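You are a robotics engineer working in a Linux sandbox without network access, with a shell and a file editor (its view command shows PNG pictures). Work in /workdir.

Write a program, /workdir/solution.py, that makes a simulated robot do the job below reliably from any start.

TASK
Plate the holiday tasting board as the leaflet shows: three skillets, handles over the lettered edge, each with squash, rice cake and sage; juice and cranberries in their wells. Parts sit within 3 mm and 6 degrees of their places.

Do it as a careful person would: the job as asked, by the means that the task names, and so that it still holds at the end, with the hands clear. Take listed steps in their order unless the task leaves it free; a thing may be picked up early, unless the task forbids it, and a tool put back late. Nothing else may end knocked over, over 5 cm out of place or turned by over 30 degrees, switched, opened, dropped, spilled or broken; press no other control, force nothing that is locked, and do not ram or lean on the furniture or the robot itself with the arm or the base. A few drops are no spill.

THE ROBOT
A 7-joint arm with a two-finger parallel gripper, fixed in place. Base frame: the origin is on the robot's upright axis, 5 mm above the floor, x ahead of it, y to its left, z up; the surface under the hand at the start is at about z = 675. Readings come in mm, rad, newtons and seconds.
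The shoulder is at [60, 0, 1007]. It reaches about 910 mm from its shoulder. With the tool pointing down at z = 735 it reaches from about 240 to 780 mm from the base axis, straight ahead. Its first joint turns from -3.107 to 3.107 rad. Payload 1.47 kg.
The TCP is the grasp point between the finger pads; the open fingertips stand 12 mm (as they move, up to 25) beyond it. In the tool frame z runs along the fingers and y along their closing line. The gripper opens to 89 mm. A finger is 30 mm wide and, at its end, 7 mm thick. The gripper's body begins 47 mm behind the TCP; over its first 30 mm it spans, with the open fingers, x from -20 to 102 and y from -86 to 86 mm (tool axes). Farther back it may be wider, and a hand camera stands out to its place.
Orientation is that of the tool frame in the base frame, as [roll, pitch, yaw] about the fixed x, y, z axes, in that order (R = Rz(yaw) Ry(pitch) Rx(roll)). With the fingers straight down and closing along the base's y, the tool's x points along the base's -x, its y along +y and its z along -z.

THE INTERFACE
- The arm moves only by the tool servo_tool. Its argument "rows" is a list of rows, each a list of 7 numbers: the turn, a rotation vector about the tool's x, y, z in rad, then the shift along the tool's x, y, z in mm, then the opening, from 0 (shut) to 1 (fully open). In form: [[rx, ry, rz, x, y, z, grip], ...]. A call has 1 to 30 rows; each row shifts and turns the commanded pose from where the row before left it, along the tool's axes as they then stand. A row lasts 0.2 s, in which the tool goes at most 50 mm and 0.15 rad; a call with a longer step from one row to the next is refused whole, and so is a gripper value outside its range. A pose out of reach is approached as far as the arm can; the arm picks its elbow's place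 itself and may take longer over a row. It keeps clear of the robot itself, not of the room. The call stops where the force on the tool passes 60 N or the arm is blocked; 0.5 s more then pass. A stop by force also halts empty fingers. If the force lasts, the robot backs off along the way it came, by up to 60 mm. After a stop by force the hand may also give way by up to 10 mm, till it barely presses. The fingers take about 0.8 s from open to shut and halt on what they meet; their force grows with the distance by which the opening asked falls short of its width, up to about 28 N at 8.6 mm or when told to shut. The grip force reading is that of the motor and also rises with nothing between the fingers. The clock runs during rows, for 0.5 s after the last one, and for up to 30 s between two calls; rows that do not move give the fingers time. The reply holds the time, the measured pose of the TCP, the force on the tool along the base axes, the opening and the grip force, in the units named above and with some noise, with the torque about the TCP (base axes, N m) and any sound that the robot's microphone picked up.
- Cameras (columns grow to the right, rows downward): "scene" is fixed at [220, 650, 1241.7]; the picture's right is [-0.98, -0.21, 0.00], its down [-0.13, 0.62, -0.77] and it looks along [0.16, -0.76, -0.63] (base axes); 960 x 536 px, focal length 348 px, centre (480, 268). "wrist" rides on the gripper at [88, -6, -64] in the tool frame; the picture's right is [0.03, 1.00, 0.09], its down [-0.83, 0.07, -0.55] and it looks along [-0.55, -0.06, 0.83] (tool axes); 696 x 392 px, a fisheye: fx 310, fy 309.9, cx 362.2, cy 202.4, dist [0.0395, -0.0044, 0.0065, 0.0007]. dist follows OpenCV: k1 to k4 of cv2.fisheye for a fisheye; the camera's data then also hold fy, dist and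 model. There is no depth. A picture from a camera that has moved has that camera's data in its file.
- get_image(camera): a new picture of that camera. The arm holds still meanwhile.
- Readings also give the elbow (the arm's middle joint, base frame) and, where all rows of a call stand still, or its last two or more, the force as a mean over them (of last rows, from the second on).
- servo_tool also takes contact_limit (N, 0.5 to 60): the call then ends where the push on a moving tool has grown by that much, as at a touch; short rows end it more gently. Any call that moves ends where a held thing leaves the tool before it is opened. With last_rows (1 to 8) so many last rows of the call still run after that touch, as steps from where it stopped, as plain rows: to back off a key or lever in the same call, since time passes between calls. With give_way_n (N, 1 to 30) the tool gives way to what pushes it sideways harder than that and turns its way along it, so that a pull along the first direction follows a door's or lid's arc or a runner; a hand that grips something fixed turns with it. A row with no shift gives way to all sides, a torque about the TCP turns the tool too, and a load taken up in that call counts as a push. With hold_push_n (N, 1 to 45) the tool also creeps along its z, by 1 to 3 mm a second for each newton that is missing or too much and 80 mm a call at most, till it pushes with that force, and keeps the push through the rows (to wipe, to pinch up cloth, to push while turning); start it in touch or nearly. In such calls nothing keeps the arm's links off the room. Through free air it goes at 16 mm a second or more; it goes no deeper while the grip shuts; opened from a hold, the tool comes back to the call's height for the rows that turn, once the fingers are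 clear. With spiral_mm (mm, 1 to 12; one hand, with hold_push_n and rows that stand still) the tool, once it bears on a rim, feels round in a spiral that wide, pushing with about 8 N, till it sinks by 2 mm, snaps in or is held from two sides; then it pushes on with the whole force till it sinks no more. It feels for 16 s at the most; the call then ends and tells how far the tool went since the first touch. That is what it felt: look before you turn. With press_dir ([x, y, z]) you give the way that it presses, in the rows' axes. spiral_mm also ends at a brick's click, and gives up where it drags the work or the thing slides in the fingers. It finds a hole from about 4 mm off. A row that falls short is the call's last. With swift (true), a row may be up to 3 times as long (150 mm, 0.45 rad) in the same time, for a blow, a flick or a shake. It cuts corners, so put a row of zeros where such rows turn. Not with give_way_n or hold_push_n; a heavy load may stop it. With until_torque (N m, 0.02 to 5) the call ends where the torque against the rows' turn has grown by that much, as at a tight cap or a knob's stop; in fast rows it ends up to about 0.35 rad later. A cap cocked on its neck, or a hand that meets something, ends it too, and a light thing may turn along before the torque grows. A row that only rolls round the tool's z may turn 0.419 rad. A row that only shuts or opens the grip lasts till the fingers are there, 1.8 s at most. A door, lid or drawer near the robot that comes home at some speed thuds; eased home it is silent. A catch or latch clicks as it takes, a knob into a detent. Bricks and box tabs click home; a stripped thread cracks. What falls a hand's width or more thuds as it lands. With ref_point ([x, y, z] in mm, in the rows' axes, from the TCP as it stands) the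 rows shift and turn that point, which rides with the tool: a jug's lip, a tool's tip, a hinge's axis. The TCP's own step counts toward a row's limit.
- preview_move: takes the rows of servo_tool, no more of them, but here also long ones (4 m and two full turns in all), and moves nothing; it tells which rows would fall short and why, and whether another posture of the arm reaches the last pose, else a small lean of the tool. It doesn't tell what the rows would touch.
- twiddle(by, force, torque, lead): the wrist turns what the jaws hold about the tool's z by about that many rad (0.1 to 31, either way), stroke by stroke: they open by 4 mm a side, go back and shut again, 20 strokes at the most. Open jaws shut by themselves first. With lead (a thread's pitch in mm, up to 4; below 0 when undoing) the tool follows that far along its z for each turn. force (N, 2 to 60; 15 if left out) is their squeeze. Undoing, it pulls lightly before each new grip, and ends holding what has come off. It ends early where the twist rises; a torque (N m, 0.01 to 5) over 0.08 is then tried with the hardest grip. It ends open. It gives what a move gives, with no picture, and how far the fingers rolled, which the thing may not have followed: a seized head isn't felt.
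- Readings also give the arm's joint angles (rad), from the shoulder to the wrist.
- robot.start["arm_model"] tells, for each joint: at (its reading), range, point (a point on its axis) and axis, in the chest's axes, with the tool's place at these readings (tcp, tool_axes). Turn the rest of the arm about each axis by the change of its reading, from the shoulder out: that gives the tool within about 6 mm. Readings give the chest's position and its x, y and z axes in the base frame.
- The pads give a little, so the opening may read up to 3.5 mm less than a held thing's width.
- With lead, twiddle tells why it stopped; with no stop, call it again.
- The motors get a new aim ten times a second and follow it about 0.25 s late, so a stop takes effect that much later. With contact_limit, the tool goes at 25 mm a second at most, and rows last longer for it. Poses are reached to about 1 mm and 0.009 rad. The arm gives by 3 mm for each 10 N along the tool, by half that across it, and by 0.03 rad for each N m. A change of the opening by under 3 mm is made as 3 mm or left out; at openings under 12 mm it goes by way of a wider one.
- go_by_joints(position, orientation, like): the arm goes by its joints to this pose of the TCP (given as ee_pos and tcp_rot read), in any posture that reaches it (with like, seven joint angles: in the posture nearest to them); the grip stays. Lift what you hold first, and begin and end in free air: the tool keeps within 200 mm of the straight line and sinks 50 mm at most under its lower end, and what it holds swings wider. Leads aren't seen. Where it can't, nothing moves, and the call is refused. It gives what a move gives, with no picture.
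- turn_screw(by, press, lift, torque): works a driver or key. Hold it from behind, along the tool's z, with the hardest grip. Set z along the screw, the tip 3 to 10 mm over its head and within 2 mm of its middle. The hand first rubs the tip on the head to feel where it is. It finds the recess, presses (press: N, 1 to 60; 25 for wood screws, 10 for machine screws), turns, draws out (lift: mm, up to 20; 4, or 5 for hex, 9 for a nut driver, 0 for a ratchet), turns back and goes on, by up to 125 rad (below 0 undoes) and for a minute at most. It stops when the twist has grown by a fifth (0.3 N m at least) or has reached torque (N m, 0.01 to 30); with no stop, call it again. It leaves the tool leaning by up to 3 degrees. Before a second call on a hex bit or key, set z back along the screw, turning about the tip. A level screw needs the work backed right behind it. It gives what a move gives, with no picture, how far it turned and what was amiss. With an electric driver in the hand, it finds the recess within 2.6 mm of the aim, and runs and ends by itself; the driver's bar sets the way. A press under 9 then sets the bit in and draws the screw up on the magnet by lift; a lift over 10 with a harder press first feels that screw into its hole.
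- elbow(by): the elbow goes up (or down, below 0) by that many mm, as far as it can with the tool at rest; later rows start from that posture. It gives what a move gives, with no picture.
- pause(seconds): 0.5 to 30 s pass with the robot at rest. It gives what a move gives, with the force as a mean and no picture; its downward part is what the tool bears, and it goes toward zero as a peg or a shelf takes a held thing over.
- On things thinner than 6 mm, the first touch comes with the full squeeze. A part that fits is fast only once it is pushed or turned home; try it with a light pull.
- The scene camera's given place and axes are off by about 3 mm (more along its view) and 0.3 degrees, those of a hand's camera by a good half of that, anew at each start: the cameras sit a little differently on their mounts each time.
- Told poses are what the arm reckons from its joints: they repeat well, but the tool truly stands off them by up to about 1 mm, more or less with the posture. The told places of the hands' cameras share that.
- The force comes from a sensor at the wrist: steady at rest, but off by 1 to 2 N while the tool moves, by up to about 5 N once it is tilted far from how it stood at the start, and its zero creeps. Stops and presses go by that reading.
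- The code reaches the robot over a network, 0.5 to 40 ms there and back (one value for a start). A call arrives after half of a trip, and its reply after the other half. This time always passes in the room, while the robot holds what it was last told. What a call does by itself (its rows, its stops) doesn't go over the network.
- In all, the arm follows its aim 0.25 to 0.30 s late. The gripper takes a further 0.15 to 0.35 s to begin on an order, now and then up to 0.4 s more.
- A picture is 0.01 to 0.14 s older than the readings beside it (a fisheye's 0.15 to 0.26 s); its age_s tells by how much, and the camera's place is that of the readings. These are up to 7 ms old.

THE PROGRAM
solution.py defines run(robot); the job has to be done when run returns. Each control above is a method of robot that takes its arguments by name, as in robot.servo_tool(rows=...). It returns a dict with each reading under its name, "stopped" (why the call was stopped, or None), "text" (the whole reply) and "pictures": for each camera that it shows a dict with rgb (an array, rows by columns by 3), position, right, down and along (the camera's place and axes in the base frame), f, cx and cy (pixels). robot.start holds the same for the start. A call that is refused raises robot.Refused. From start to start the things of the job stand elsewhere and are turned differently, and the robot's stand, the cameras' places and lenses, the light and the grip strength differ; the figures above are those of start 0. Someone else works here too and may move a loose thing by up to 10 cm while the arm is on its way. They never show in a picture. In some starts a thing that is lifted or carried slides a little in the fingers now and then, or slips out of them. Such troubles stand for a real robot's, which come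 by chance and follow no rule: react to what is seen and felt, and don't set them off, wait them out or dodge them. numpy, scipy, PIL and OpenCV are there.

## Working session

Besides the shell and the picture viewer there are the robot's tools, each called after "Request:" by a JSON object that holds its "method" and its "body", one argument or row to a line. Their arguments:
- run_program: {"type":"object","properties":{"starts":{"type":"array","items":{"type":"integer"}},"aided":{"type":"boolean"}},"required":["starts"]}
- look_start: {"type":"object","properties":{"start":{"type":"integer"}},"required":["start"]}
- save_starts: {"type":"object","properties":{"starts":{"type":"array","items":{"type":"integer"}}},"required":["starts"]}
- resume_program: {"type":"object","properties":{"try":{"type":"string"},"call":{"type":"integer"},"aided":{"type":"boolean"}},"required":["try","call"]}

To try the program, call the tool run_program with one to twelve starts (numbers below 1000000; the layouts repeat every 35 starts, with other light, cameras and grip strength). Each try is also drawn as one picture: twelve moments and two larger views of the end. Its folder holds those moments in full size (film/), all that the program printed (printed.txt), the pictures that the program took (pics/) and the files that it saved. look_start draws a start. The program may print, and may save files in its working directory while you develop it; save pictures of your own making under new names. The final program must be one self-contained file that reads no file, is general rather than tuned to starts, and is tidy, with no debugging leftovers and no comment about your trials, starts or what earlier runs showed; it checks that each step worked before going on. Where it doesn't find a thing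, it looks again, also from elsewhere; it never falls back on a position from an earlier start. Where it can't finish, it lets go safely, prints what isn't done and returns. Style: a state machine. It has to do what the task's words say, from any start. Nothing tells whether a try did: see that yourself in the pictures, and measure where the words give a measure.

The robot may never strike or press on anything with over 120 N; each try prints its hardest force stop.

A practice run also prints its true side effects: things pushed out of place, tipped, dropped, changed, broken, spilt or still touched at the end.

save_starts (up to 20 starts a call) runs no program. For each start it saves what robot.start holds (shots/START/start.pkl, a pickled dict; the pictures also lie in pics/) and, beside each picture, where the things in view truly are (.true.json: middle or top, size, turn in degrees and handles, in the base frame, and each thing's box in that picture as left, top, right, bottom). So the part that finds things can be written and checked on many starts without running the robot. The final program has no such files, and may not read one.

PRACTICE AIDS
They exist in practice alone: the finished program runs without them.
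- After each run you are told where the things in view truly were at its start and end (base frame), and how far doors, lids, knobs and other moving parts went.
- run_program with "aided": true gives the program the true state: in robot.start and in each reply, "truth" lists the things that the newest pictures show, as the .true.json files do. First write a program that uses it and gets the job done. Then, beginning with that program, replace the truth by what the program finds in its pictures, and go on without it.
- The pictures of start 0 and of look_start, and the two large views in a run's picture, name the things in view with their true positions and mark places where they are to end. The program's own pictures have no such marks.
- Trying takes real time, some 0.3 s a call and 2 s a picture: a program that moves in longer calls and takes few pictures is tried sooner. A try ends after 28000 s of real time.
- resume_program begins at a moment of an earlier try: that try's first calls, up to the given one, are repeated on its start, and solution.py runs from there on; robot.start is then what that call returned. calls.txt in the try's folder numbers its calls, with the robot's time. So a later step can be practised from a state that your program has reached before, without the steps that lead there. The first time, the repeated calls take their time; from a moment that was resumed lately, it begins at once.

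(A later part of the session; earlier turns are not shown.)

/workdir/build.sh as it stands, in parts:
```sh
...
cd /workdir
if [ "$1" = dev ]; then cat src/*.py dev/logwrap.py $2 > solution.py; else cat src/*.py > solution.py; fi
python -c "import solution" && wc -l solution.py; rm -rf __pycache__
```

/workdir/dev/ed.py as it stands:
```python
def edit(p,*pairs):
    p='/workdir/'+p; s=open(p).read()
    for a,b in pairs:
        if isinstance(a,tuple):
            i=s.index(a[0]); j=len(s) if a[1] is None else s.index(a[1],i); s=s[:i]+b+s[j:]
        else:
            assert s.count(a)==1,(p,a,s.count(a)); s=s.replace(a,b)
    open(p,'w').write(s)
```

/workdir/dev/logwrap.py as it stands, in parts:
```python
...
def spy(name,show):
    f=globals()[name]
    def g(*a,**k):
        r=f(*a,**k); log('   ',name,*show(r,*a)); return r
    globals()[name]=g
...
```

Request:
{"method": "run_program", "body": {
  "starts": [22,5,7,3],
  "aided": true
}}

```text
start 22: the program ran to its end; ended at 700 s after 510 calls; force stops 0; side effects: none; picture: runs/020_start22/film.png
truly, at the start (base frame, mm): tasting board middle [444.0, -49.0, 760.0], turned 68.0 degrees; mini skillet middle [343.0, -292.0, 760.0], turned 88.0 degrees; small juice bottle middle [392.0, -464.0, 788.0], turned 108.0 degrees; squash slice middle [457.0, 235.0, 761.0], turned 92.0 degrees; rice cake middle [478.0, 303.0, 763.0], turned 91.0 degrees; sage tip middle [475.0, 378.0, 763.0], turned -63.0 degrees; mini skillet middle [505.0, -352.0, 760.0], turned 45.0 degrees; small juice bottle middle [306.0, -414.0, 788.0], turned -168.0 degrees; squash slice middle [523.0, 233.0, 761.0], turned -7.0 degrees; rice cake middle [551.0, 298.0, 763.0], turned -115.0 degrees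; sage tip middle [557.0, 359.0, 763.0], turned -55.0 degrees; mini skillet middle [713.0, -348.0, 760.0], turned 72.0 degrees; small juice bottle middle [513.0, -443.0, 788.0], turned -26.0 degrees; squash slice middle [590.0, 185.0, 761.0], turned -53.0 degrees; rice cake middle [634.0, 255.0, 763.0], turned 5.0 degrees; sage tip middle [640.0, 340.0, 763.0], turned -47.0 degrees
truly, at the end (base frame, mm): tasting board middle [444.0, -49.0, 760.0], turned 68.0 degrees; mini skillet middle [451.0, -168.0, 772.0], turned 68.0 degrees; small juice bottle middle [365.0, -86.0, 800.0], turned 116.0 degrees; squash slice middle [430.0, -158.0, 773.0], turned 84.0 degrees; rice cake middle [430.0, -158.0, 789.0], turned 83.0 degrees; sage tip middle [430.0, -159.0, 806.0], turned -112.0 degrees; mini skillet middle [493.0, -70.0, 772.0], turned 68.0 degrees; small juice bottle middle [390.0, -27.0, 800.0], turned -159.0 degrees; squash slice middle [472.0, -61.0, 773.0], turned -15.0 degrees; rice cake middle [472.0, -61.0, 789.0], turned -123.0 degrees; sage tip middle [472.0, -61.0, 806.0], turned -112.0 degrees; mini skillet middle [533.0, 30.0, 772.0], turned 68.0 degrees; small juice bottle middle [341.0, -146.0, 800.0], turned -17.0 degrees; squash slice middle [512.0, 39.0, 773.0], turned -59.0 degrees; rice cake middle [512.0, 39.0, 789.0], turned -2.0 degrees; sage tip middle [512.0, 38.0, 806.0], turned -113.0 degrees
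The board is plated.

start 5: the program ran to its end; ended at 735 s after 550 calls; force stops 0; side effects: none; picture: runs/020_start5/film.png
truly, at the start (base frame, mm): tasting board middle [531.0, -6.0, 811.0], turned 84.0 degrees; mini skillet middle [279.0, -263.0, 811.0], turned -6.0 degrees; small juice bottle middle [309.0, -60.0, 846.0], turned -72.0 degrees; squash slice middle [465.0, 341.0, 811.0], turned -42.0 degrees; rice cake middle [485.0, 415.0, 813.0], turned -124.0 degrees; sage tip middle [537.0, 495.0, 813.0], turned -72.0 degrees; mini skillet middle [390.0, -297.0, 811.0], turned -23.0 degrees; small juice bottle middle [427.0, -427.0, 846.0], turned -27.0 degrees; squash slice middle [546.0, 305.0, 811.0], turned 43.0 degrees; rice cake middle [566.0, 389.0, 813.0], turned -144.0 degrees; sage tip middle [618.0, 463.0, 813.0], turned -64.0 degrees; mini skillet middle [519.0, -307.0, 811.0], turned -10.0 degrees; small juice bottle middle [394.0, -536.0, 846.0], turned 167.0 degrees; squash slice middle [621.0, 257.0, 811.0], turned 68.0 degrees; rice cake middle [660.0, 330.0, 813.0], turned -57.0 degrees; sage tip middle [700.0, 431.0, 813.0], turned -56.0 degrees
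truly, at the end (base frame, mm): tasting board middle [531.0, -6.0, 811.0], turned 84.0 degrees; mini skillet middle [574.0, -127.0, 826.0], turned 84.0 degrees; small juice bottle middle [461.0, -67.0, 861.0], turned -60.0 degrees; squash slice middle [549.0, -125.0, 827.0], turned -52.0 degrees; rice cake middle [549.0, -125.0, 847.0], turned -130.0 degrees; sage tip middle [550.0, -125.0, 868.0], turned -96.0 degrees; mini skillet middle [600.0, 102.0, 826.0], turned 84.0 degrees; small juice bottle middle [453.0, -137.0, 861.0], turned -33.0 degrees; squash slice middle [563.0, -10.0, 827.0], turned 36.0 degrees; rice cake middle [563.0, -10.0, 847.0], turned -150.0 degrees; sage tip middle [563.0, -10.0, 868.0], turned -97.0 degrees; mini skillet middle [588.0, -13.0, 826.0], turned 84.0 degrees; small juice bottle middle [469.0, 1.0, 861.0], turned 176.0 degrees; squash slice middle [576.0, 104.0, 827.0], turned 62.0 degrees; rice cake middle [575.0, 104.0, 847.0], turned -62.0 degrees; sage tip middle [575.0, 104.0, 868.0], turned -97.0 degrees
GRASP: the juice bottle was not lifted: stopped in row 5: the held thing left the tool; the commanded pose is now the measured one
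SEARCH: the juice bottle is not where it was
CARRY: the juice bottle did not get there: stopped in row 6: the held thing left the tool; the commanded pose is now the measured one
SEARCH: the juice bottle is not where it was
The board is plated.

start 7: the program ran to its end; ended at 679 s after 510 calls; force stops 0; side effects: none; picture: runs/020_start7/film.png
truly, at the start (base frame, mm): tasting board middle [580.0, -120.0, 761.0], turned -88.0 degrees; mini skillet middle [513.0, -589.0, 761.0], turned -2.0 degrees; small juice bottle middle [517.0, -470.0, 790.0], turned 74.0 degrees; squash slice middle [523.0, 141.0, 762.0], turned -77.0 degrees; rice cake middle [516.0, 225.0, 764.0], turned 47.0 degrees; sage tip middle [536.0, 298.0, 764.0], turned -49.0 degrees; mini skillet middle [382.0, -227.0, 761.0], turned -15.0 degrees; small juice bottle middle [700.0, -443.0, 790.0], turned -38.0 degrees; squash slice middle [605.0, 160.0, 762.0], turned 173.0 degrees; rice cake middle [598.0, 240.0, 764.0], turned 118.0 degrees; sage tip middle [613.0, 300.0, 764.0], turned -41.0 degrees; mini skillet middle [535.0, -377.0, 761.0], turned -109.0 degrees; small juice bottle middle [406.0, -504.0, 790.0], turned 180.0 degrees; squash slice middle [707.0, 150.0, 762.0], turned 133.0 degrees; rice cake middle [662.0, 224.0, 764.0], turned 102.0 degrees; sage tip middle [690.0, 302.0, 764.0], turned -33.0 degrees
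truly, at the end (base frame, mm): tasting board middle [580.0, -120.0, 761.0], turned -88.0 degrees; mini skillet middle [528.0, -233.0, 774.0], turned -88.0 degrees; small juice bottle middle [638.0, -51.0, 802.0], turned 74.0 degrees; squash slice middle [546.0, -9.0, 775.0], turned -75.0 degrees; rice cake middle [545.0, -9.0, 791.0], turned 48.0 degrees; sage tip middle [545.0, -10.0, 808.0], turned -89.0 degrees; mini skillet middle [521.0, -9.0, 774.0], turned -88.0 degrees; small juice bottle middle [637.0, 17.0, 802.0], turned -37.0 degrees; squash slice middle [550.0, -120.0, 775.0], turned 175.0 degrees; rice cake middle [550.0, -121.0, 791.0], turned 119.0 degrees; sage tip middle [549.0, -122.0, 808.0], turned -88.0 degrees; mini skillet middle [525.0, -121.0, 774.0], turned -88.0 degrees; small juice bottle middle [641.0, -119.0, 802.0], turned -179.0 degrees; squash slice middle [553.0, -234.0, 775.0], turned 90.0 degrees; rice cake middle [554.0, -233.0, 791.0], turned 103.0 degrees; sage tip middle [552.0, -234.0, 808.0], turned -88.0 degrees
The board is plated.

start 3: the program ran to its end; ended at 721 s after 529 calls; force stops 0; side effects: none; picture: runs/020_start3/film.png
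truly, at the start (base frame, mm): tasting board middle [487.0, -75.0, 676.0], turned 9.0 degrees; mini skillet middle [330.0, -379.0, 676.0], turned 29.0 degrees; small juice bottle middle [415.0, -481.0, 705.0], turned 105.0 degrees; squash slice middle [500.0, 205.0, 677.0], turned -180.0 degrees; rice cake middle [515.0, 276.0, 679.0], turned -117.0 degrees; sage tip middle [539.0, 365.0, 678.0], turned -67.0 degrees; mini skillet middle [452.0, -328.0, 676.0], turned -1.0 degrees; small juice bottle middle [727.0, -447.0, 705.0], turned -40.0 degrees; squash slice middle [574.0, 192.0, 677.0], turned 166.0 degrees; rice cake middle [598.0, 248.0, 679.0], turned -69.0 degrees; sage tip middle [612.0, 342.0, 678.0], turned -59.0 degrees; mini skillet middle [581.0, -335.0, 676.0], turned 1.0 degrees; small juice bottle middle [507.0, -420.0, 705.0], turned 5.0 degrees; squash slice middle [634.0, 180.0, 677.0], turned 141.0 degrees; rice cake middle [652.0, 255.0, 679.0], turned -74.0 degrees; sage tip middle [685.0, 320.0, 678.0], turned -51.0 degrees
truly, at the end (base frame, mm): tasting board middle [487.0, -75.0, 676.0], turned 9.0 degrees; mini skillet middle [600.0, -110.0, 689.0], turned 9.0 degrees; small juice bottle middle [415.0, -30.0, 718.0], turned 115.0 degrees; squash slice middle [389.0, -121.0, 690.0], turned 174.0 degrees; rice cake middle [390.0, -121.0, 706.0], turned -126.0 degrees; sage tip middle [389.0, -121.0, 724.0], turned 9.0 degrees; mini skillet middle [496.0, -127.0, 689.0], turned 9.0 degrees; small juice bottle middle [353.0, -40.0, 718.0], turned -91.0 degrees; squash slice middle [597.0, -87.0, 690.0], turned 176.0 degrees; rice cake middle [493.0, -104.0, 706.0], turned -74.0 degrees; sage tip middle [494.0, -104.0, 724.0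], turned 9.0 degrees; mini skillet middle [392.0, -144.0, 689.0], turned 9.0 degrees; small juice bottle middle [479.0, -19.0, 718.0], turned 10.0 degrees; squash slice middle [493.0, -105.0, 690.0], turned 136.0 degrees; rice cake middle [596.0, -88.0, 706.0], turned -79.0 degrees; sage tip middle [597.0, -87.0, 724.0], turned 9.0 degrees
CARRY: the juice bottle did not get there: stopped in row 6: the held thing left the tool; the commanded pose is now the measured one
SEARCH: the juice bottle is not where it was
The board is plated.
```

```bash
cd /workdir; cp -r src /tmp/src_020; cd dev; python rep.py 020; cd ..; for r in runs/020*; do awk '/^GRASP/{k=substr($6,1,2)} /there /{printf "%s%s ",k,$2}' $r/log.txt; echo; grep '   calibrate' $r/log.txt | tail -1; awk '/board_shift/{printf "%s ",$NF}' $r/log.txt | tr ' ' '\n' | sort -n | head -5 | tr '\n' ' '; echo; done; grep -h -A8 '^SEARCH' runs/020*/log.txt | grep 'find_stray\|seen' | cut -c1-150
```

```text
020_start22 board [ 0.6 -0.5] | skil 0.9 1.5 0.2 | squa 1.1/1.5 1.2/0.5 0.5/0.5 | rice 1.1/0.0 1.2/0.0 0.5/0.0 | sage 0.6/1.0 1.2/0.0 0.7/1.0 | juic 0.2 0.7 0.5
   maxN {'squash': 3.5, 'rice': 3.7, 'sage': 5.2, 'cranberry': 1.6} redo [] lowers 17 grasps 17 boardFalse 0 sag 1.11 cpu 30.85
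020_start3 board [-0.8 -0. ] | skil 1.2 1.7 2.2 | squa 0.8/1.0 2.0/0.5 2.0/1.0 | rice 1.7/1.0 1.4/1.0 2.0/1.4 | sage 0.8/1.0 2.3/1.0 2.0/1.4 | juic 1.5 1.2 0.8
   maxN {'squash': 7.8, 'rice': 3.1, 'sage': 3.8, 'cranberry': 2.3, 'fallen': 18.2} redo ['R:sage 2.10'] lowers 18 grasps 19 boardFalse 1 sag 0.87 cpu 31.13
020_start5 board [0.2 0.2] | skil 0.7 1.5 0.8 | squa 1.5/0.8 0.8/0.7 1.5/0.7 | rice 1.5/0.0 0.8/0.0 1.0/1.0 | sage 1.2/1.0 0.8/0.0 1.0/0.0 | juic 0.5 1.0 0.6
   maxN {'squash': 2.8, 'rice': 3.1, 'sage': 3.6, 'cranberry': 1.7} redo ['R:sage 2.34'] lowers 18 grasps 19 boardFalse 0 sag 4.13 cpu 32.86
020_start7 board [ 1.2 -0.1] | skil 1.6 1.0 1.2 | squa 0.5/1.4 1.2/1.2 1.5/2.2 | rice 1.0/1.0 0.6/1.0 1.2/1.4 | sage 1.0/1.0 1.1/1.4 1.8/2.2 | juic 0.9 0.8 1.1
   maxN {'squash': 2.9, 'rice': 14.5, 'sage': 3.3, 'cranberry': 1.9} redo ['R:sage 2.16'] lowers 18 grasps 18 boardFalse 0 sag 13.59 cpu 30.78
sk0.96 sk0.93 sk0.56 sk0.92 sq1.00 sq1.00 sq0.98 ri0.97 ri1.00 ri0.98 sa0.86 sa0.89 sa0.75 cr0.88 ju1.00 ju1.00 ju1.00 
    calibrate 5 [443.4 -48.5 769.8] 67.68 335.65 [ 2.5 -1.7 -1.1] [-3.1 -1.3  0.7] 0.26
0.68 0.70 0.71 0.78 0.79 
sk0.90 sk0.97 sk0.96 sq0.97 sq0.98 sq1.00 ri0.95 ri1.00 ri0.97 sa0.84 sa0.86 sa0.84 sa0.85 cr0.79 ju1.00 ju1.00 fa0.58 ju1.00 ju0.82 
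    calibrate 5 [487.8 -75.  686.7] 9.46 330.39 [ 1.7  1.8 -1. ] [2.4 2.7 1.1] 0.52
0.68 0.72 0.73 0.75 0.78 
sk0.90 sk0.88 sk0.90 sq1.00 sq1.00 sq0.90 ri0.92 ri1.00 ri0.98 sa0.86 sa0.88 sa0.92 sa0.78 cr0.80 ju1.00 ju1.00 ju1.00 ju1.00 ju1.00 
    calibrate 6 [530.8  -6.2 822.5] 83.79 361.18 [ 3.4  1.6 -1.3] [ 2.3 -2.8 -5.6] 0.29
0.57 0.60 0.64 0.65 0.73 
sk0.99 sk0.90 sk0.72 sk0.90 sq1.00 sq1.00 sq0.98 ri0.92 ri0.98 ri1.00 sa0.89 sa0.88 sa0.88 sa0.89 cr0.84 ju1.00 ju1.00 ju1.00 
    calibrate 6 [ 578.8 -119.9  770.9] -88.18 350.99 [1.3 1.  1.8] [-1.6 -0.4 -2.6] 0.35
0.63 0.71 0.76 0.78 0.80 
    find_stray ('fallen bottle', array([ 436.8, -491.6,  665.6]), -98)
    seen [ 507.3 -419.   665.6] true [-0.3 -1.   0.4]  tilt 0 r 613 cost 0.08 [0.2 0.  0. ] [-0.3  0.   0. ] 0
    find_stray ('juice bottle', array([ 426.8, -429.5,  797.7]), 0)
    seen [309.  -60.9 797.7] true [-0.   0.9  1.3]  tilt 0 r 256 cost 0.78 [-0.  0.  0.] [-0.1  0.   0. ] 0
    find_stray ('juice bottle', array([341. , -54.2, 797.7]), 0)
    seen [ 393.  -536.6  797.7] true [1.  0.6 1.3]  tilt 0 r 632 cost 0.11 [0.5 0.  0. ] [-0.4  0.   0. ] 0
```

Request:
{"method": "run_program", "body": {
  "starts": [0,1,6,8,10,11,15,19,21,24],
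  "aided": true
}}

```text
start 0: the program ran to its end; ended at 662 s after 488 calls; force stops 0; side effects: none; picture: runs/021_start0/film.png
truly, at the start (base frame, mm): tasting board middle [550.0, 43.0, 686.0], turned 4.0 degrees; mini skillet middle [447.0, -200.0, 686.0], turned -4.0 degrees; small juice bottle middle [490.0, -288.0, 718.0], turned 100.0 degrees; squash slice middle [431.0, 231.0, 686.0], turned 158.0 degrees; rice cake middle [444.0, 293.0, 688.0], turned -74.0 degrees; sage tip middle [429.0, 372.0, 688.0], turned -42.0 degrees; mini skillet middle [581.0, -206.0, 686.0], turned 2.0 degrees; small juice bottle middle [492.0, -362.0, 718.0], turned -1.0 degrees; squash slice middle [532.0, 252.0, 686.0], turned 39.0 degrees; rice cake middle [500.0, 307.0, 688.0], turned -29.0 degrees; sage tip middle [514.0, 384.0, 688.0], turned -34.0 degrees; mini skillet middle [733.0, -203.0, 686.0], turned -84.0 degrees; small juice bottle middle [766.0, -280.0, 718.0], turned -121.0 degrees; squash slice middle [637.0, 236.0, 686.0], turned 77.0 degrees; rice cake middle [586.0, 335.0, 688.0], turned -52.0 degrees; sage tip middle [599.0, 396.0, 688.0], turned -26.0 degrees
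truly, at the end (base frame, mm): tasting board middle [550.0, 43.0, 686.0], turned 4.0 degrees; mini skillet middle [553.0, -6.0, 700.0], turned 4.0 degrees; small juice bottle middle [547.0, 98.0, 732.0], turned 104.0 degrees; squash slice middle [450.0, 9.0, 701.0], turned 162.0 degrees; rice cake middle [451.0, 9.0, 719.0], turned -84.0 degrees; sage tip middle [452.0, 9.0, 738.0], turned 4.0 degrees; mini skillet middle [655.0, 2.0, 700.0], turned 4.0 degrees; small juice bottle middle [486.0, 94.0, 732.0], turned 3.0 degrees; squash slice middle [552.0, 15.0, 701.0], turned 28.0 degrees; rice cake middle [552.0, 16.0, 719.0], turned -40.0 degrees; sage tip middle [552.0, 16.0, 738.0], turned 4.0 degrees; mini skillet middle [452.0, -13.0, 700.0], turned 4.0 degrees; small juice bottle middle [425.0, 89.0, 732.0], turned -117.0 degrees; squash slice middle [654.0, 24.0, 701.0], turned 81.0 degrees; rice cake middle [654.0, 24.0, 719.0], turned -63.0 degrees; sage tip middle [654.0, 24.0, 738.0], turned 4.0 degrees
GRASP: the skillet is not under the fingers
The board is plated.

start 1: the program ran to its end; ended at 644 s after 484 calls; force stops 0; side effects: none; picture: runs/021_start1/film.png
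truly, at the start (base frame, mm): tasting board middle [449.0, -144.0, 674.0], turned -4.0 degrees; mini skillet middle [319.0, -320.0, 674.0], turned 5.0 degrees; small juice bottle middle [280.0, -423.0, 704.0], turned 24.0 degrees; squash slice middle [381.0, 61.0, 675.0], turned 121.0 degrees; rice cake middle [382.0, 142.0, 677.0], turned -21.0 degrees; sage tip middle [406.0, 210.0, 676.0], turned -63.0 degrees; mini skillet middle [431.0, -343.0, 674.0], turned 7.0 degrees; small juice bottle middle [412.0, -526.0, 704.0], turned -25.0 degrees; squash slice middle [460.0, 63.0, 675.0], turned 42.0 degrees; rice cake middle [450.0, 135.0, 677.0], turned 137.0 degrees; sage tip middle [484.0, 192.0, 676.0], turned -55.0 degrees; mini skillet middle [542.0, -337.0, 674.0], turned -13.0 degrees; small juice bottle middle [667.0, -415.0, 704.0], turned 162.0 degrees; squash slice middle [538.0, 36.0, 675.0], turned -143.0 degrees; rice cake middle [522.0, 101.0, 677.0], turned 177.0 degrees; sage tip middle [561.0, 174.0, 676.0], turned -47.0 degrees
truly, at the end (base frame, mm): tasting board middle [449.0, -144.0, 674.0], turned -4.0 degrees; mini skillet middle [336.0, -191.0, 687.0], turned -4.0 degrees; small juice bottle middle [454.0, -86.0, 717.0], turned 35.0 degrees; squash slice middle [339.0, -167.0, 688.0], turned 132.0 degrees; rice cake middle [339.0, -167.0, 705.0], turned -26.0 degrees; sage tip middle [339.0, -167.0, 723.0], turned -4.0 degrees; mini skillet middle [554.0, -206.0, 687.0], turned -4.0 degrees; small juice bottle middle [387.0, -81.0, 717.0], turned -15.0 degrees; squash slice middle [448.0, -175.0, 688.0], turned 53.0 degrees; rice cake middle [447.0, -175.0, 705.0], turned 133.0 degrees; sage tip middle [448.0, -175.0, 723.0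], turned -4.0 degrees; mini skillet middle [445.0, -198.0, 687.0], turned -4.0 degrees; small juice bottle middle [323.0, -76.0, 717.0], turned 128.0 degrees; squash slice middle [556.0, -183.0, 688.0], turned -146.0 degrees; rice cake middle [556.0, -183.0, 705.0], turned 173.0 degrees; sage tip middle [556.0, -182.0, 723.0], turned -4.0 degrees
GRASP: the fingers did not get hold of the skillet
The board is plated.

start 6: the program ran to its end; ended at 711 s after 510 calls; force stops 0; side effects: none; picture: runs/021_start6/film.png
truly, at the start (base frame, mm): tasting board middle [253.0, 389.0, 844.0], turned 33.0 degrees; mini skillet middle [490.0, 41.0, 844.0], turned 149.0 degrees; small juice bottle middle [541.0, -107.0, 876.0], turned -85.0 degrees; squash slice middle [68.0, 484.0, 845.0], turned -110.0 degrees; rice cake middle [11.0, 554.0, 847.0], turned 57.0 degrees; sage tip middle [-29.0, 617.0, 846.0], turned -10.0 degrees; mini skillet middle [412.0, 164.0, 844.0], turned 131.0 degrees; small juice bottle middle [293.0, 140.0, 876.0], turned -62.0 degrees; squash slice middle [129.0, 571.0, 845.0], turned 174.0 degrees; rice cake middle [68.0, 605.0, 847.0], turned 40.0 degrees; sage tip middle [36.0, 672.0, 846.0], turned -2.0 degrees; mini skillet middle [665.0, 325.0, 844.0], turned -129.0 degrees; small juice bottle middle [690.0, 170.0, 876.0], turned -27.0 degrees; squash slice middle [210.0, 620.0, 845.0], turned -32.0 degrees; rice cake middle [137.0, 662.0, 847.0], turned 143.0 degrees; sage tip middle [102.0, 727.0, 846.0], turned 6.0 degrees
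truly, at the end (base frame, mm): tasting board middle [253.0, 389.0, 844.0], turned 33.0 degrees; mini skillet middle [187.0, 277.0, 858.0], turned 34.0 degrees; small juice bottle middle [159.0, 405.0, 891.0], turned -81.0 degrees; squash slice middle [174.0, 299.0, 859.0], turned -107.0 degrees; rice cake middle [174.0, 299.0, 877.0], turned 46.0 degrees; sage tip middle [174.0, 299.0, 897.0], turned 33.0 degrees; mini skillet middle [381.0, 405.0, 858.0], turned 34.0 degrees; small juice bottle middle [218.0, 443.0, 891.0], turned -59.0 degrees; squash slice middle [271.0, 363.0, 859.0], turned 178.0 degrees; rice cake middle [272.0, 363.0, 877.0], turned 28.0 degrees; sage tip middle [272.0, 364.0, 897.0], turned 33.0 degrees; mini skillet middle [285.0, 343.0, 858.0], turned 34.0 degrees; small juice bottle middle [101.0, 365.0, 891.0], turned -23.0 degrees; squash slice middle [368.0, 427.0, 859.0], turned -28.0 degrees; rice cake middle [369.0, 427.0, 877.0], turned 132.0 degrees; sage tip middle [369.0, 427.0, 897.0], turned 33.0 degrees
The board is plated.

start 8: the program ran to its end; ended at 740 s after 549 calls; force stops 0; side effects: none; picture: runs/021_start8/film.png
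truly, at the start (base frame, mm): tasting board middle [567.0, 163.0, 823.0], turned -84.0 degrees; mini skillet middle [361.0, -11.0, 823.0], turned -141.0 degrees; small juice bottle middle [441.0, -176.0, 855.0], turned 149.0 degrees; squash slice middle [296.0, 450.0, 824.0], turned -25.0 degrees; rice cake middle [337.0, 505.0, 826.0], turned -154.0 degrees; sage tip middle [337.0, 613.0, 826.0], turned -55.0 degrees; mini skillet middle [542.0, -124.0, 823.0], turned 28.0 degrees; small juice bottle middle [614.0, -331.0, 855.0], turned -25.0 degrees; squash slice middle [403.0, 433.0, 824.0], turned -154.0 degrees; rice cake middle [427.0, 497.0, 826.0], turned 167.0 degrees; sage tip middle [430.0, 605.0, 826.0], turned -47.0 degrees; mini skillet middle [676.0, -103.0, 823.0], turned -9.0 degrees; small juice bottle middle [625.0, -221.0, 855.0], turned -51.0 degrees; squash slice middle [497.0, 424.0, 824.0], turned 42.0 degrees; rice cake middle [523.0, 490.0, 826.0], turned 112.0 degrees; sage tip middle [523.0, 596.0, 826.0], turned -39.0 degrees
truly, at the end (base frame, mm): tasting board middle [567.0, 163.0, 823.0], turned -84.0 degrees; mini skillet middle [499.0, 271.0, 837.0], turned -83.0 degrees; small juice bottle middle [629.0, 169.0, 869.0], turned 155.0 degrees; squash slice middle [524.0, 273.0, 838.0], turned -34.0 degrees; rice cake middle [525.0, 274.0, 856.0], turned -162.0 degrees; sage tip middle [524.0, 272.0, 876.0], turned -84.0 degrees; mini skillet middle [511.0, 158.0, 837.0], turned -84.0 degrees; small juice bottle middle [615.0, 307.0, 869.0], turned -18.0 degrees; squash slice middle [535.0, 160.0, 838.0], turned -163.0 degrees; rice cake middle [537.0, 160.0, 856.0], turned 164.0 degrees; sage tip middle [536.0, 159.0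, 876.0], turned -84.0 degrees; mini skillet middle [524.0, 44.0, 837.0], turned -84.0 degrees; small juice bottle middle [622.0, 238.0, 869.0], turned -45.0 degrees; squash slice middle [549.0, 46.0, 838.0], turned 33.0 degrees; rice cake middle [549.0, 45.0, 856.0], turned 104.0 degrees; sage tip middle [549.0, 44.0, 876.0], turned -84.0 degrees
The board is plated.

start 10: the program ran to its end; ended at 688 s after 515 calls; force stops 0; side effects: none; picture: runs/021_start10/film.png
truly, at the start (base frame, mm): tasting board middle [393.0, -151.0, 778.0], turned -136.0 degrees; mini skillet middle [192.0, -372.0, 778.0], turned -1.0 degrees; small juice bottle middle [336.0, -520.0, 812.0], turned -63.0 degrees; squash slice middle [435.0, 141.0, 779.0], turned -11.0 degrees; rice cake middle [429.0, 218.0, 781.0], turned -28.0 degrees; sage tip middle [440.0, 290.0, 781.0], turned -45.0 degrees; mini skillet middle [383.0, -416.0, 778.0], turned -83.0 degrees; small juice bottle middle [404.0, -627.0, 812.0], turned 74.0 degrees; squash slice middle [533.0, 152.0, 779.0], turned -157.0 degrees; rice cake middle [513.0, 207.0, 781.0], turned -38.0 degrees; sage tip middle [529.0, 298.0, 781.0], turned -37.0 degrees; mini skillet middle [647.0, -518.0, 778.0], turned 70.0 degrees; small juice bottle middle [504.0, -582.0, 812.0], turned -47.0 degrees; squash slice middle [611.0, 143.0, 779.0], turned 36.0 degrees; rice cake middle [637.0, 218.0, 781.0], turned 108.0 degrees; sage tip middle [618.0, 306.0, 781.0], turned -29.0 degrees
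truly, at the end (base frame, mm): tasting board middle [393.0, -151.0, 778.0], turned -136.0 degrees; mini skillet middle [433.0, -40.0, 793.0], turned -136.0 degrees; small juice bottle middle [434.0, -192.0, 826.0], turned -63.0 degrees; squash slice middle [449.0, -56.0, 794.0], turned -12.0 degrees; rice cake middle [449.0, -57.0, 813.0], turned -28.0 degrees; sage tip middle [449.0, -57.0, 833.0], turned -136.0 degrees; mini skillet middle [357.0, -114.0, 793.0], turned -136.0 degrees; small juice bottle middle [479.0, -148.0, 826.0], turned 74.0 degrees; squash slice middle [373.0, -130.0, 794.0], turned -143.0 degrees; rice cake middle [297.0, -205.0, 813.0], turned -41.0 degrees; sage tip middle [374.0, -131.0, 833.0], turned -136.0 degrees; mini skillet middle [281.0, -189.0, 793.0], turned -136.0 degrees; small juice bottle middle [524.0, -104.0, 826.0], turned -47.0 degrees; squash slice middle [298.0, -205.0, 794.0], turned 36.0 degrees; rice cake middle [373.0, -130.0, 813.0], turned 108.0 degrees; sage tip middle [297.0, -205.0, 833.0], turned -136.0 degrees
GRASP: the skillet was not lifted: stopped in row 5: the held thing left the tool; the commanded pose is now the measured one
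SEARCH: the skillet is not where it was
GRASP: the rice cake was not lifted: stopped in row 5: the held thing left the tool; the commanded pose is now the measured one
SEARCH: the rice cake is not where it was
The board is plated.

start 11: the program ran to its end; ended at 747 s after 558 calls; force stops 0; side effects: none; picture: runs/021_start11/film.png
truly, at the start (base frame, mm): tasting board middle [515.0, -75.0, 671.0], turned -92.0 degrees; mini skillet middle [333.0, -276.0, 671.0], turned -7.0 degrees; small juice bottle middle [636.0, -483.0, 702.0], turned -61.0 degrees; squash slice middle [430.0, 197.0, 671.0], turned 119.0 degrees; rice cake middle [442.0, 262.0, 673.0], turned 78.0 degrees; sage tip middle [468.0, 323.0, 673.0], turned -61.0 degrees; mini skillet middle [440.0, -305.0, 671.0], turned -28.0 degrees; small juice bottle middle [346.0, -385.0, 702.0], turned -24.0 degrees; squash slice middle [535.0, 172.0, 671.0], turned 93.0 degrees; rice cake middle [526.0, 229.0, 673.0], turned 141.0 degrees; sage tip middle [547.0, 307.0, 673.0], turned -53.0 degrees; mini skillet middle [647.0, -364.0, 671.0], turned 55.0 degrees; small juice bottle middle [552.0, -313.0, 702.0], turned -106.0 degrees; squash slice middle [619.0, 141.0, 671.0], turned 38.0 degrees; rice cake middle [595.0, 241.0, 673.0], turned 65.0 degrees; sage tip middle [627.0, 292.0, 673.0], turned -45.0 degrees
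truly, at the end (base frame, mm): tasting board middle [515.0, -75.0, 671.0], turned -92.0 degrees; mini skillet middle [466.0, -74.0, 684.0], turned -92.0 degrees; small juice bottle middle [575.0, 45.0, 715.0], turned -61.0 degrees; squash slice middle [491.0, 27.0, 685.0], turned 117.0 degrees; rice cake middle [491.0, 28.0, 703.0], turned 76.0 degrees; sage tip middle [492.0, 26.0, 722.0], turned -92.0 degrees; mini skillet middle [469.0, 28.0, 684.0], turned -92.0 degrees; small juice bottle middle [571.0, -77.0, 715.0], turned -26.0 degrees; squash slice middle [488.0, -74.0, 685.0], turned 105.0 degrees; rice cake middle [488.0, -73.0, 703.0], turned 139.0 degrees; sage tip middle [488.0, -74.0, 722.0], turned -92.0 degrees; mini skillet middle [463.0, -174.0, 684.0], turned -92.0 degrees; small juice bottle middle [572.0, -17.0, 715.0], turned -107.0 degrees; squash slice middle [485.0, -175.0, 685.0], turned 38.0 degrees; rice cake middle [484.0, -175.0, 703.0], turned 64.0 degrees; sage tip middle [484.0, -175.0, 722.0], turned -92.0 degrees
GRASP: the fingers met something on their way to the skillet
SEARCH: the skillet is not where it was
The board is plated.

start 15: the program ran to its end; ended at 811 s after 722 calls; force stops 0; side effects: none; picture: runs/021_start15/film.png
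truly, at the start (base frame, mm): tasting board middle [478.0, 95.0, 684.0], turned 107.0 degrees; mini skillet middle [450.0, -192.0, 684.0], turned -35.0 degrees; small juice bottle middle [686.0, -262.0, 712.0], turned 107.0 degrees; squash slice middle [358.0, 339.0, 685.0], turned -49.0 degrees; rice cake middle [342.0, 423.0, 687.0], turned -113.0 degrees; sage tip middle [354.0, 485.0, 687.0], turned -43.0 degrees; mini skillet middle [549.0, -317.0, 684.0], turned 112.0 degrees; small juice bottle middle [659.0, 40.0, 712.0], turned 46.0 degrees; squash slice middle [447.0, 351.0, 685.0], turned -103.0 degrees; rice cake middle [425.0, 404.0, 687.0], turned 122.0 degrees; sage tip middle [430.0, 494.0, 687.0], turned -35.0 degrees; mini skillet middle [702.0, -84.0, 684.0], turned 25.0 degrees; small juice bottle middle [853.0, -105.0, 712.0], turned 8.0 degrees; squash slice middle [526.0, 368.0, 685.0], turned 115.0 degrees; rice cake middle [512.0, 425.0, 687.0], turned -127.0 degrees; sage tip middle [505.0, 503.0, 687.0], turned -27.0 degrees
truly, at the end (base frame, mm): tasting board middle [478.0, 95.0, 684.0], turned 107.0 degrees; mini skillet middle [528.0, 110.0, 696.0], turned 107.0 degrees; small juice bottle middle [442.0, 18.0, 724.0], turned 109.0 degrees; squash slice middle [358.0, 339.0, 685.0], turned -49.0 degrees; rice cake middle [342.0, 423.0, 687.0], turned -113.0 degrees; sage tip middle [354.0, 485.0, 687.0], turned -43.0 degrees; mini skillet middle [560.0, 9.0, 696.0], turned 107.0 degrees; small juice bottle middle [423.0, 78.0, 724.0], turned 48.0 degrees; squash slice middle [447.0, 351.0, 685.0], turned -103.0 degrees; rice cake middle [425.0, 404.0, 687.0], turned 122.0 degrees; sage tip middle [430.0, 494.0, 687.0], turned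 -35.0 degrees; mini skillet middle [498.0, 211.0, 696.0], turned 107.0 degrees; small juice bottle middle [459.0, -43.0, 724.0], turned 17.0 degrees; squash slice middle [526.0, 368.0, 685.0], turned 115.0 degrees; rice cake middle [512.0, 425.0, 687.0], turned -127.0 degrees; sage tip middle [505.0, 503.0, 687.0], turned -27.0 degrees
SEARCH: the squash is not where it was
SEARCH: the squash is not where it was
SEARCH: the squash is not where it was
SEARCH: the squash is not where it was
SEARCH: the squash is not where it was
SEARCH: the squash is not where it was
SEARCH: the squash is not where it was
SEARCH: the squash is not where it was
SEARCH: the squash is not where it was
SEARCH: the squash is not where it was
SEARCH: the squash is not where it was
SEARCH: the squash is not where it was
SEARCH: the squash is not where it was
SEARCH: the squash is not where it was
SEARCH: the squash is not where it was
SEARCH: the squash is not where it was
SEARCH: the squash is not where it was
SEARCH: the squash is not where it was
SEARCH: the squash is not where it was
SEARCH: the squash is not where it was
SEARCH: the squash is not where it was
SEARCH: the squash is not where it was
SEARCH: the squash is not where it was
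SEARCH: the squash is not where it was
SEARCH: the juice bottle is not where it was
SEARCH: the juice bottle is not where it was
SEARCH: the juice bottle is not where it was
SEARCH: the juice bottle is not where it was
SEARCH: the juice bottle is not where it was
SEARCH: the juice bottle is not where it was
SEARCH: the juice bottle is not where it was
SEARCH: the juice bottle is not where it was
Not done: squash 1, squash 2, squash 3, rice cake 1, rice cake 2, rice cake 3, sage 1, sage 2, sage 3, juice bottle 3

start 19: the program ran to its end; ended at 647 s after 480 calls; force stops 0; side effects: none; picture: runs/021_start19/film.png
truly, at the start (base frame, mm): tasting board middle [447.0, 36.0, 737.0], turned -94.0 degrees; mini skillet middle [248.0, -327.0, 737.0], turned 152.0 degrees; small juice bottle middle [254.0, -64.0, 769.0], turned 88.0 degrees; squash slice middle [297.0, 297.0, 738.0], turned -28.0 degrees; rice cake middle [299.0, 367.0, 740.0], turned -173.0 degrees; sage tip middle [322.0, 445.0, 740.0], turned -50.0 degrees; mini skillet middle [657.0, -491.0, 737.0], turned 52.0 degrees; small juice bottle middle [480.0, -246.0, 769.0], turned 33.0 degrees; squash slice middle [405.0, 289.0, 738.0], turned 86.0 degrees; rice cake middle [426.0, 387.0, 740.0], turned 82.0 degrees; sage tip middle [418.0, 446.0, 740.0], turned -42.0 degrees; mini skillet middle [609.0, -294.0, 737.0], turned 93.0 degrees; small juice bottle middle [517.0, -410.0, 769.0], turned 129.0 degrees; squash slice middle [521.0, 284.0, 738.0], turned 3.0 degrees; rice cake middle [499.0, 359.0, 740.0], turned 139.0 degrees; sage tip middle [515.0, 446.0, 740.0], turned -34.0 degrees
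truly, at the end (base frame, mm): tasting board middle [447.0, 36.0, 737.0], turned -94.0 degrees; mini skillet middle [399.0, 151.0, 751.0], turned -94.0 degrees; small juice bottle middle [516.0, 166.0, 783.0], turned 99.0 degrees; squash slice middle [424.0, 149.0, 752.0], turned -47.0 degrees; rice cake middle [423.0, 149.0, 770.0], turned -176.0 degrees; sage tip middle [424.0, 149.0, 789.0], turned -94.0 degrees; mini skillet middle [384.0, -72.0, 751.0], turned -94.0 degrees; small juice bottle middle [507.0, 33.0, 783.0], turned 45.0 degrees; squash slice middle [417.0, 38.0, 752.0], turned 83.0 degrees; rice cake middle [416.0, 38.0, 770.0], turned 78.0 degrees; sage tip middle [417.0, 38.0, 789.0], turned -93.0 degrees; mini skillet middle [392.0, 40.0, 751.0], turned -94.0 degrees; small juice bottle middle [511.0, 99.0, 783.0], turned 141.0 degrees; squash slice middle [410.0, -73.0, 752.0], turned -31.0 degrees; rice cake middle [409.0, -73.0, 770.0], turned 136.0 degrees; sage tip middle [409.0, -73.0, 789.0], turned -94.0 degrees
The board is plated.

start 21: the program ran to its end; ended at 709 s after 529 calls; force stops 0; side effects: none; picture: runs/021_start21/film.png
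truly, at the start (base frame, mm): tasting board middle [480.0, -103.0, 706.0], turned -114.0 degrees; mini skillet middle [321.0, 8.0, 706.0], turned -169.0 degrees; small juice bottle middle [380.0, -590.0, 737.0], turned -58.0 degrees; squash slice middle [476.0, 188.0, 707.0], turned -21.0 degrees; rice cake middle [479.0, 249.0, 709.0], turned -166.0 degrees; sage tip middle [496.0, 311.0, 708.0], turned -55.0 degrees; mini skillet middle [377.0, -376.0, 706.0], turned -2.0 degrees; small juice bottle middle [272.0, -339.0, 737.0], turned -135.0 degrees; squash slice middle [570.0, 183.0, 707.0], turned 53.0 degrees; rice cake middle [553.0, 255.0, 709.0], turned -61.0 degrees; sage tip middle [577.0, 305.0, 708.0], turned -47.0 degrees; mini skillet middle [551.0, -450.0, 706.0], turned 49.0 degrees; small juice bottle middle [576.0, -592.0, 737.0], turned 127.0 degrees; squash slice middle [655.0, 147.0, 707.0], turned -158.0 degrees; rice cake middle [634.0, 233.0, 709.0], turned 76.0 degrees; sage tip middle [658.0, 299.0, 708.0], turned -39.0 degrees
truly, at the end (base frame, mm): tasting board middle [480.0, -103.0, 706.0], turned -114.0 degrees; mini skillet middle [434.0, -81.0, 720.0], turned -115.0 degrees; small juice bottle middle [558.0, -69.0, 751.0], turned -53.0 degrees; squash slice middle [496.0, 5.0, 721.0], turned 0.0 degrees; rice cake middle [497.0, 4.0, 738.0], turned -175.0 degrees; sage tip middle [497.0, 4.0, 758.0], turned -115.0 degrees; mini skillet middle [476.0, 14.0, 720.0], turned -114.0 degrees; small juice bottle middle [532.0, -126.0, 751.0], turned -130.0 degrees; squash slice middle [455.0, -91.0, 721.0], turned 43.0 degrees; rice cake middle [454.0, -91.0, 738.0], turned -70.0 degrees; sage tip middle [455.0, -91.0, 758.0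], turned -115.0 degrees; mini skillet middle [391.0, -175.0, 720.0], turned -114.0 degrees; small juice bottle middle [583.0, -12.0, 751.0], turned 132.0 degrees; squash slice middle [412.0, -185.0, 721.0], turned -168.0 degrees; rice cake middle [411.0, -185.0, 738.0], turned 67.0 degrees; sage tip middle [411.0, -185.0, 758.0], turned -115.0 degrees
The board is plated.

start 24: the program ran to its end; ended at 715 s after 519 calls; force stops 0; side effects: none; picture: runs/021_start24/film.png
truly, at the start (base frame, mm): tasting board middle [426.0, -76.0, 842.0], turned 168.0 degrees; mini skillet middle [296.0, -465.0, 842.0], turned -177.0 degrees; small juice bottle middle [596.0, -537.0, 879.0], turned 12.0 degrees; squash slice middle [431.0, 135.0, 843.0], turned -106.0 degrees; rice cake middle [408.0, 201.0, 845.0], turned 98.0 degrees; sage tip middle [405.0, 294.0, 844.0], turned -46.0 degrees; mini skillet middle [449.0, -346.0, 842.0], turned 14.0 degrees; small juice bottle middle [587.0, -391.0, 879.0], turned -120.0 degrees; squash slice middle [508.0, 133.0, 843.0], turned -155.0 degrees; rice cake middle [488.0, 219.0, 845.0], turned 10.0 degrees; sage tip middle [497.0, 301.0, 844.0], turned -38.0 degrees; mini skillet middle [802.0, -374.0, 842.0], turned 85.0 degrees; small juice bottle middle [587.0, -323.0, 879.0], turned -32.0 degrees; squash slice middle [603.0, 123.0, 843.0], turned 89.0 degrees; rice cake middle [608.0, 232.0, 845.0], turned -140.0 degrees; sage tip middle [589.0, 307.0, 844.0], turned -30.0 degrees
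truly, at the end (base frame, mm): tasting board middle [426.0, -76.0, 842.0], turned 168.0 degrees; mini skillet middle [551.0, -46.0, 858.0], turned 168.0 degrees; small juice bottle middle [549.0, -167.0, 895.0], turned 15.0 degrees; squash slice middle [545.0, -70.0, 859.0], turned -103.0 degrees; rice cake middle [546.0, -70.0, 880.0], turned 85.0 degrees; sage tip middle [546.0, -70.0, 902.0], turned -12.0 degrees; mini skillet middle [439.0, -22.0, 858.0], turned 167.0 degrees; small juice bottle middle [481.0, -153.0, 895.0], turned -117.0 degrees; squash slice middle [434.0, -45.0, 859.0], turned -152.0 degrees; rice cake middle [434.0, -46.0, 880.0], turned -3.0 degrees; sage tip middle [434.0, -45.0, 902.0], turned -12.0 degrees; mini skillet middle [327.0, 3.0, 858.0], turned 168.0 degrees; small juice bottle middle [413.0, -138.0, 895.0], turned -30.0 degrees; squash slice middle [321.0, -21.0, 859.0], turned 92.0 degrees; rice cake middle [322.0, -21.0, 880.0], turned -153.0 degrees; sage tip middle [322.0, -21.0, 902.0], turned -12.0 degrees
CARRY: the board is not where it was
olution.py", line 1518, in find_board
    world.move_board(find_moved_board(view, world) or world.board)
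                     ~~~~~~~~~~~~~~~~^^^^^^^^^^^^^
  File "solution.py", line 1757, in g
    r=f(*a,**k); log('   ',name,*show(r,*a)); return r
                                 ~~~~^^^^^^
  File "solution.py", line 1762, in <lambda>
    spy('find_stray',lambda r,*a:[r and (r[0].name,r[1].p,round(np.degrees(r[1].yaw)))]); spy('measure_held_skillet',lambda r,*a:[r and np.degrees((a[3]@r.inverse()).tilt),r and (a[3]@r.inverse()).p]); spy('find_moved_board',lambda r,*a:[r[0],r[1].p,np.degrees(r[1].yaw)])
                                                                                                                                                                                                                                              ~^^^
TypeError: 'Pose' object is not subscriptable
```

```bash
cd /workdir; cd dev; python - <<'EOF'
from ed import edit
edit('dev/logwrap.py',("spy('find_moved_board',lambda r,*a:[r[0],r[1].p,np.degrees(r[1].yaw)])","spy('find_moved_board',lambda r,*a:[r and r.p,r and np.degrees(r.yaw)])"))
EOF
python rep.py 021 | sed "s/'//g; s/cranberry/pot/; s/squash:/sq/; s/cpu.*//"; cd ..; grep -m4 '^LOOK.*squash' runs/021_start15/log.txt;  grep '^LOOK.*juice\|^CHECK.*juice' runs/021_start15/log.txt | head -9; grep -B1 'board_shift None' runs/021_start24/log.txt;  grep '   calibrate' runs/021_start24/log.txt
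```

```text
021_start0 board [ 0.5 -0.6] | skil 0.6 0.6 1.3 | squa 1.2/0.6 0.2/0.8 1.8/0.6 | rice 0.9/1.0 0.8/1.0 1.8/0.0 | sage 1.5/1.0 0.8/0.0 1.8/0.0 | juic 0.9 0.7 0.8
   maxN {sq 4.0, rice: 3.1, sage: 4.9, pot: 2.3} redo [] lowers 17 grasps 18 boardFalse 0 sag 0.45 
021_start1 board [-0.4  1.2] | skil 1.9 0.9 1.0 | squa 1.4/1.6 1.6/1.4 1.3/0.4 | rice 1.4/0.0 1.2/1.0 1.3/0.0 | sage 1.4/0.0 1.6/1.0 0.5/1.0 | juic 1.5 1.5 1.0
   maxN {sq 2.7, rice: 3.8, sage: 9.6, pot: 2.0} redo [R:sage 2.02] lowers 17 grasps 18 boardFalse 0 sag 13.23 
021_start10 board [-0.2  0. ] | skil 0.5 0.1 1.4 | squa 0.9/0.4 0.4/0.4 1.2/1.4 | rice 0.9/1.0 0.4/0.0 1.1/1.0 | sage 0.9/0.0 1.4/1.4 1.1/0.0 | juic 0.8 0.4 0.4
   maxN {sq 2.9, rice: 2.8, sage: 3.8, pot: 2.0} redo [] lowers 17 grasps 19 boardFalse 2 sag 4.06 
021_start11 board [-0.6 -0.3] | skil 0.7 0.7 0.4 | squa 0.6/0.5 0.6/0.9 0.9/0.5 | rice 1.5/1.0 1.3/1.0 0.3/1.0 | sage 1.5/2.2 0.6/1.0 0.3/0.0 | juic 1.1 0.7 1.4
   maxN {sq 3.4, rice: 2.9, sage: 2.4, pot: 1.6} redo [] lowers 17 grasps 18 boardFalse 0 sag 12.01 
021_start15 board [-0.2  0.9] | skil 1.8 0.6 1.4 | squa 360.1/360.4 254.4/254.6 149.0/149.5 | rice 417.0/57.4 311.2/57.4 205.5/57.4 | sage 501.8/127.3 46° 397.8/90.1 38° 292.8/90.1 38° | juic 0.3 1.0 0.9
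   maxN {pot: 1.9} redo [R:juice 1.20, R:juice 0.75, R:juice 0.05, R:juice 0.43] lowers 11 grasps 10 boardFalse 0 sag 0.56 
021_start19 board [-0.4 -0.1] | skil 0.9 0.9 1.8 | squa 0.4/1.3 0.5/1.3 0.5/2.4 | rice 0.6/1.0 0.5/1.0 0.5/1.0 | sage 0.4/1.0 0.5/1.0 0.5/0.0 | juic 1.1 0.9 0.4
   maxN {sq 11.1, rice: 3.1, sage: 3.8, pot: 21.3} redo [] lowers 17 grasps 17 boardFalse 0 sag 17.38 
021_start21 board [-0.1 -0.2] | skil 2.3 1.0 1.5 | squa 2.3/0.2 0.9/1.2 0.6/1.3 | rice 1.2/1.4 0.4/1.0 0.7/1.0 | sage 1.2/0.0 0.9/1.0 0.7/0.0 | juic 0.7 1.2 1.2
   maxN {sq 1.9, rice: 2.9, sage: 3.8, pot: 2.4} redo [R:sage 2.27, R:sage 2.08] lowers 18 grasps 18 boardFalse 0 sag 0.84 
021_start24 board [0.6 0.7] | skil 1.4 0.9 0.9 | squa 0.5/0.9 1.3/1.0 0.3/0.9 | rice 1.5/1.0 1.4/1.0 1.0/1.0 | sage 1.5/0.0 1.3/1.0 1.0/0.0 | juic 1.1 1.7 2.1
   maxN {sq 3.6, rice: 2.5, sage: 3.2, pot: 3.0} redo [R:sage 2.10] lowers 19 grasps 19 boardFalse 2 sag 16.23 
021_start6 board [-0.1 -0.4] | skil 0.7 1.3 1.1 | squa 0.9/1.7 0.7/0.6 0.6/1.7 | rice 0.9/0.0 1.5/1.0 1.4/1.0 | sage 0.9/0.0 2.1/1.0 1.4/0.0 | juic 1.0 1.7 0.3
   maxN {sq 2.8, rice: 3.0, sage: 3.1, pot: 2.0} redo [] lowers 20 grasps 16 boardFalse 0 sag 16.88 
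021_start8 board [0.3 0.1] | skil 0.4 1.0 1.1 | squa 1.0/1.2 0.8/0.7 1.0/0.8 | rice 1.8/1.4 1.4/2.0 1.0/1.0 | sage 1.8/2.2 0.7/1.4 1.7/1.0 | juic 0.9 0.4 0.7
   maxN {sq 3.1, rice: 4.3, sage: 5.6, pot: 2.6} redo [R:rice 2.13, R:sage 2.82, R:sage 2.16, R:sage 2.03] lowers 20 grasps 20 boardFalse 0 sag 7.86 
LOOK call 139 shot 40 squash
LOOK call 148 shot 43 squash
LOOK call 196 shot 59 squash
LOOK call 205 shot 62 squash
LOOK call 509 shot 155 juice bottle
CHECK call 526 shot 158 juice bottle
LOOK call 530 shot 159 juice bottle
CHECK call 547 shot 162 juice bottle
LOOK call 551 shot 163 juice bottle
CHECK call 570 shot 166 juice bottle
LOOK call 580 shot 169 juice bottle
LOOK call 589 shot 172 juice bottle
LOOK call 598 shot 175 juice bottle
CARRY call 403 shot 87 cranberry pot
    board_shift None 0.45
--
FIND_BOARD call 516 shot 104 
    board_shift None 0.83
    calibrate 6 [425.5 -76.7 850.7] 167.59 360.18 [-0.2 -0.5  8.5] [-4.1  1.4  5.4] 0.33
    calibrate 6 [425.4 -76.7 854.7] 167.59 359.73 [-0.3  0.6  5. ] [-3.5  1.4  5.5] 0.32
```

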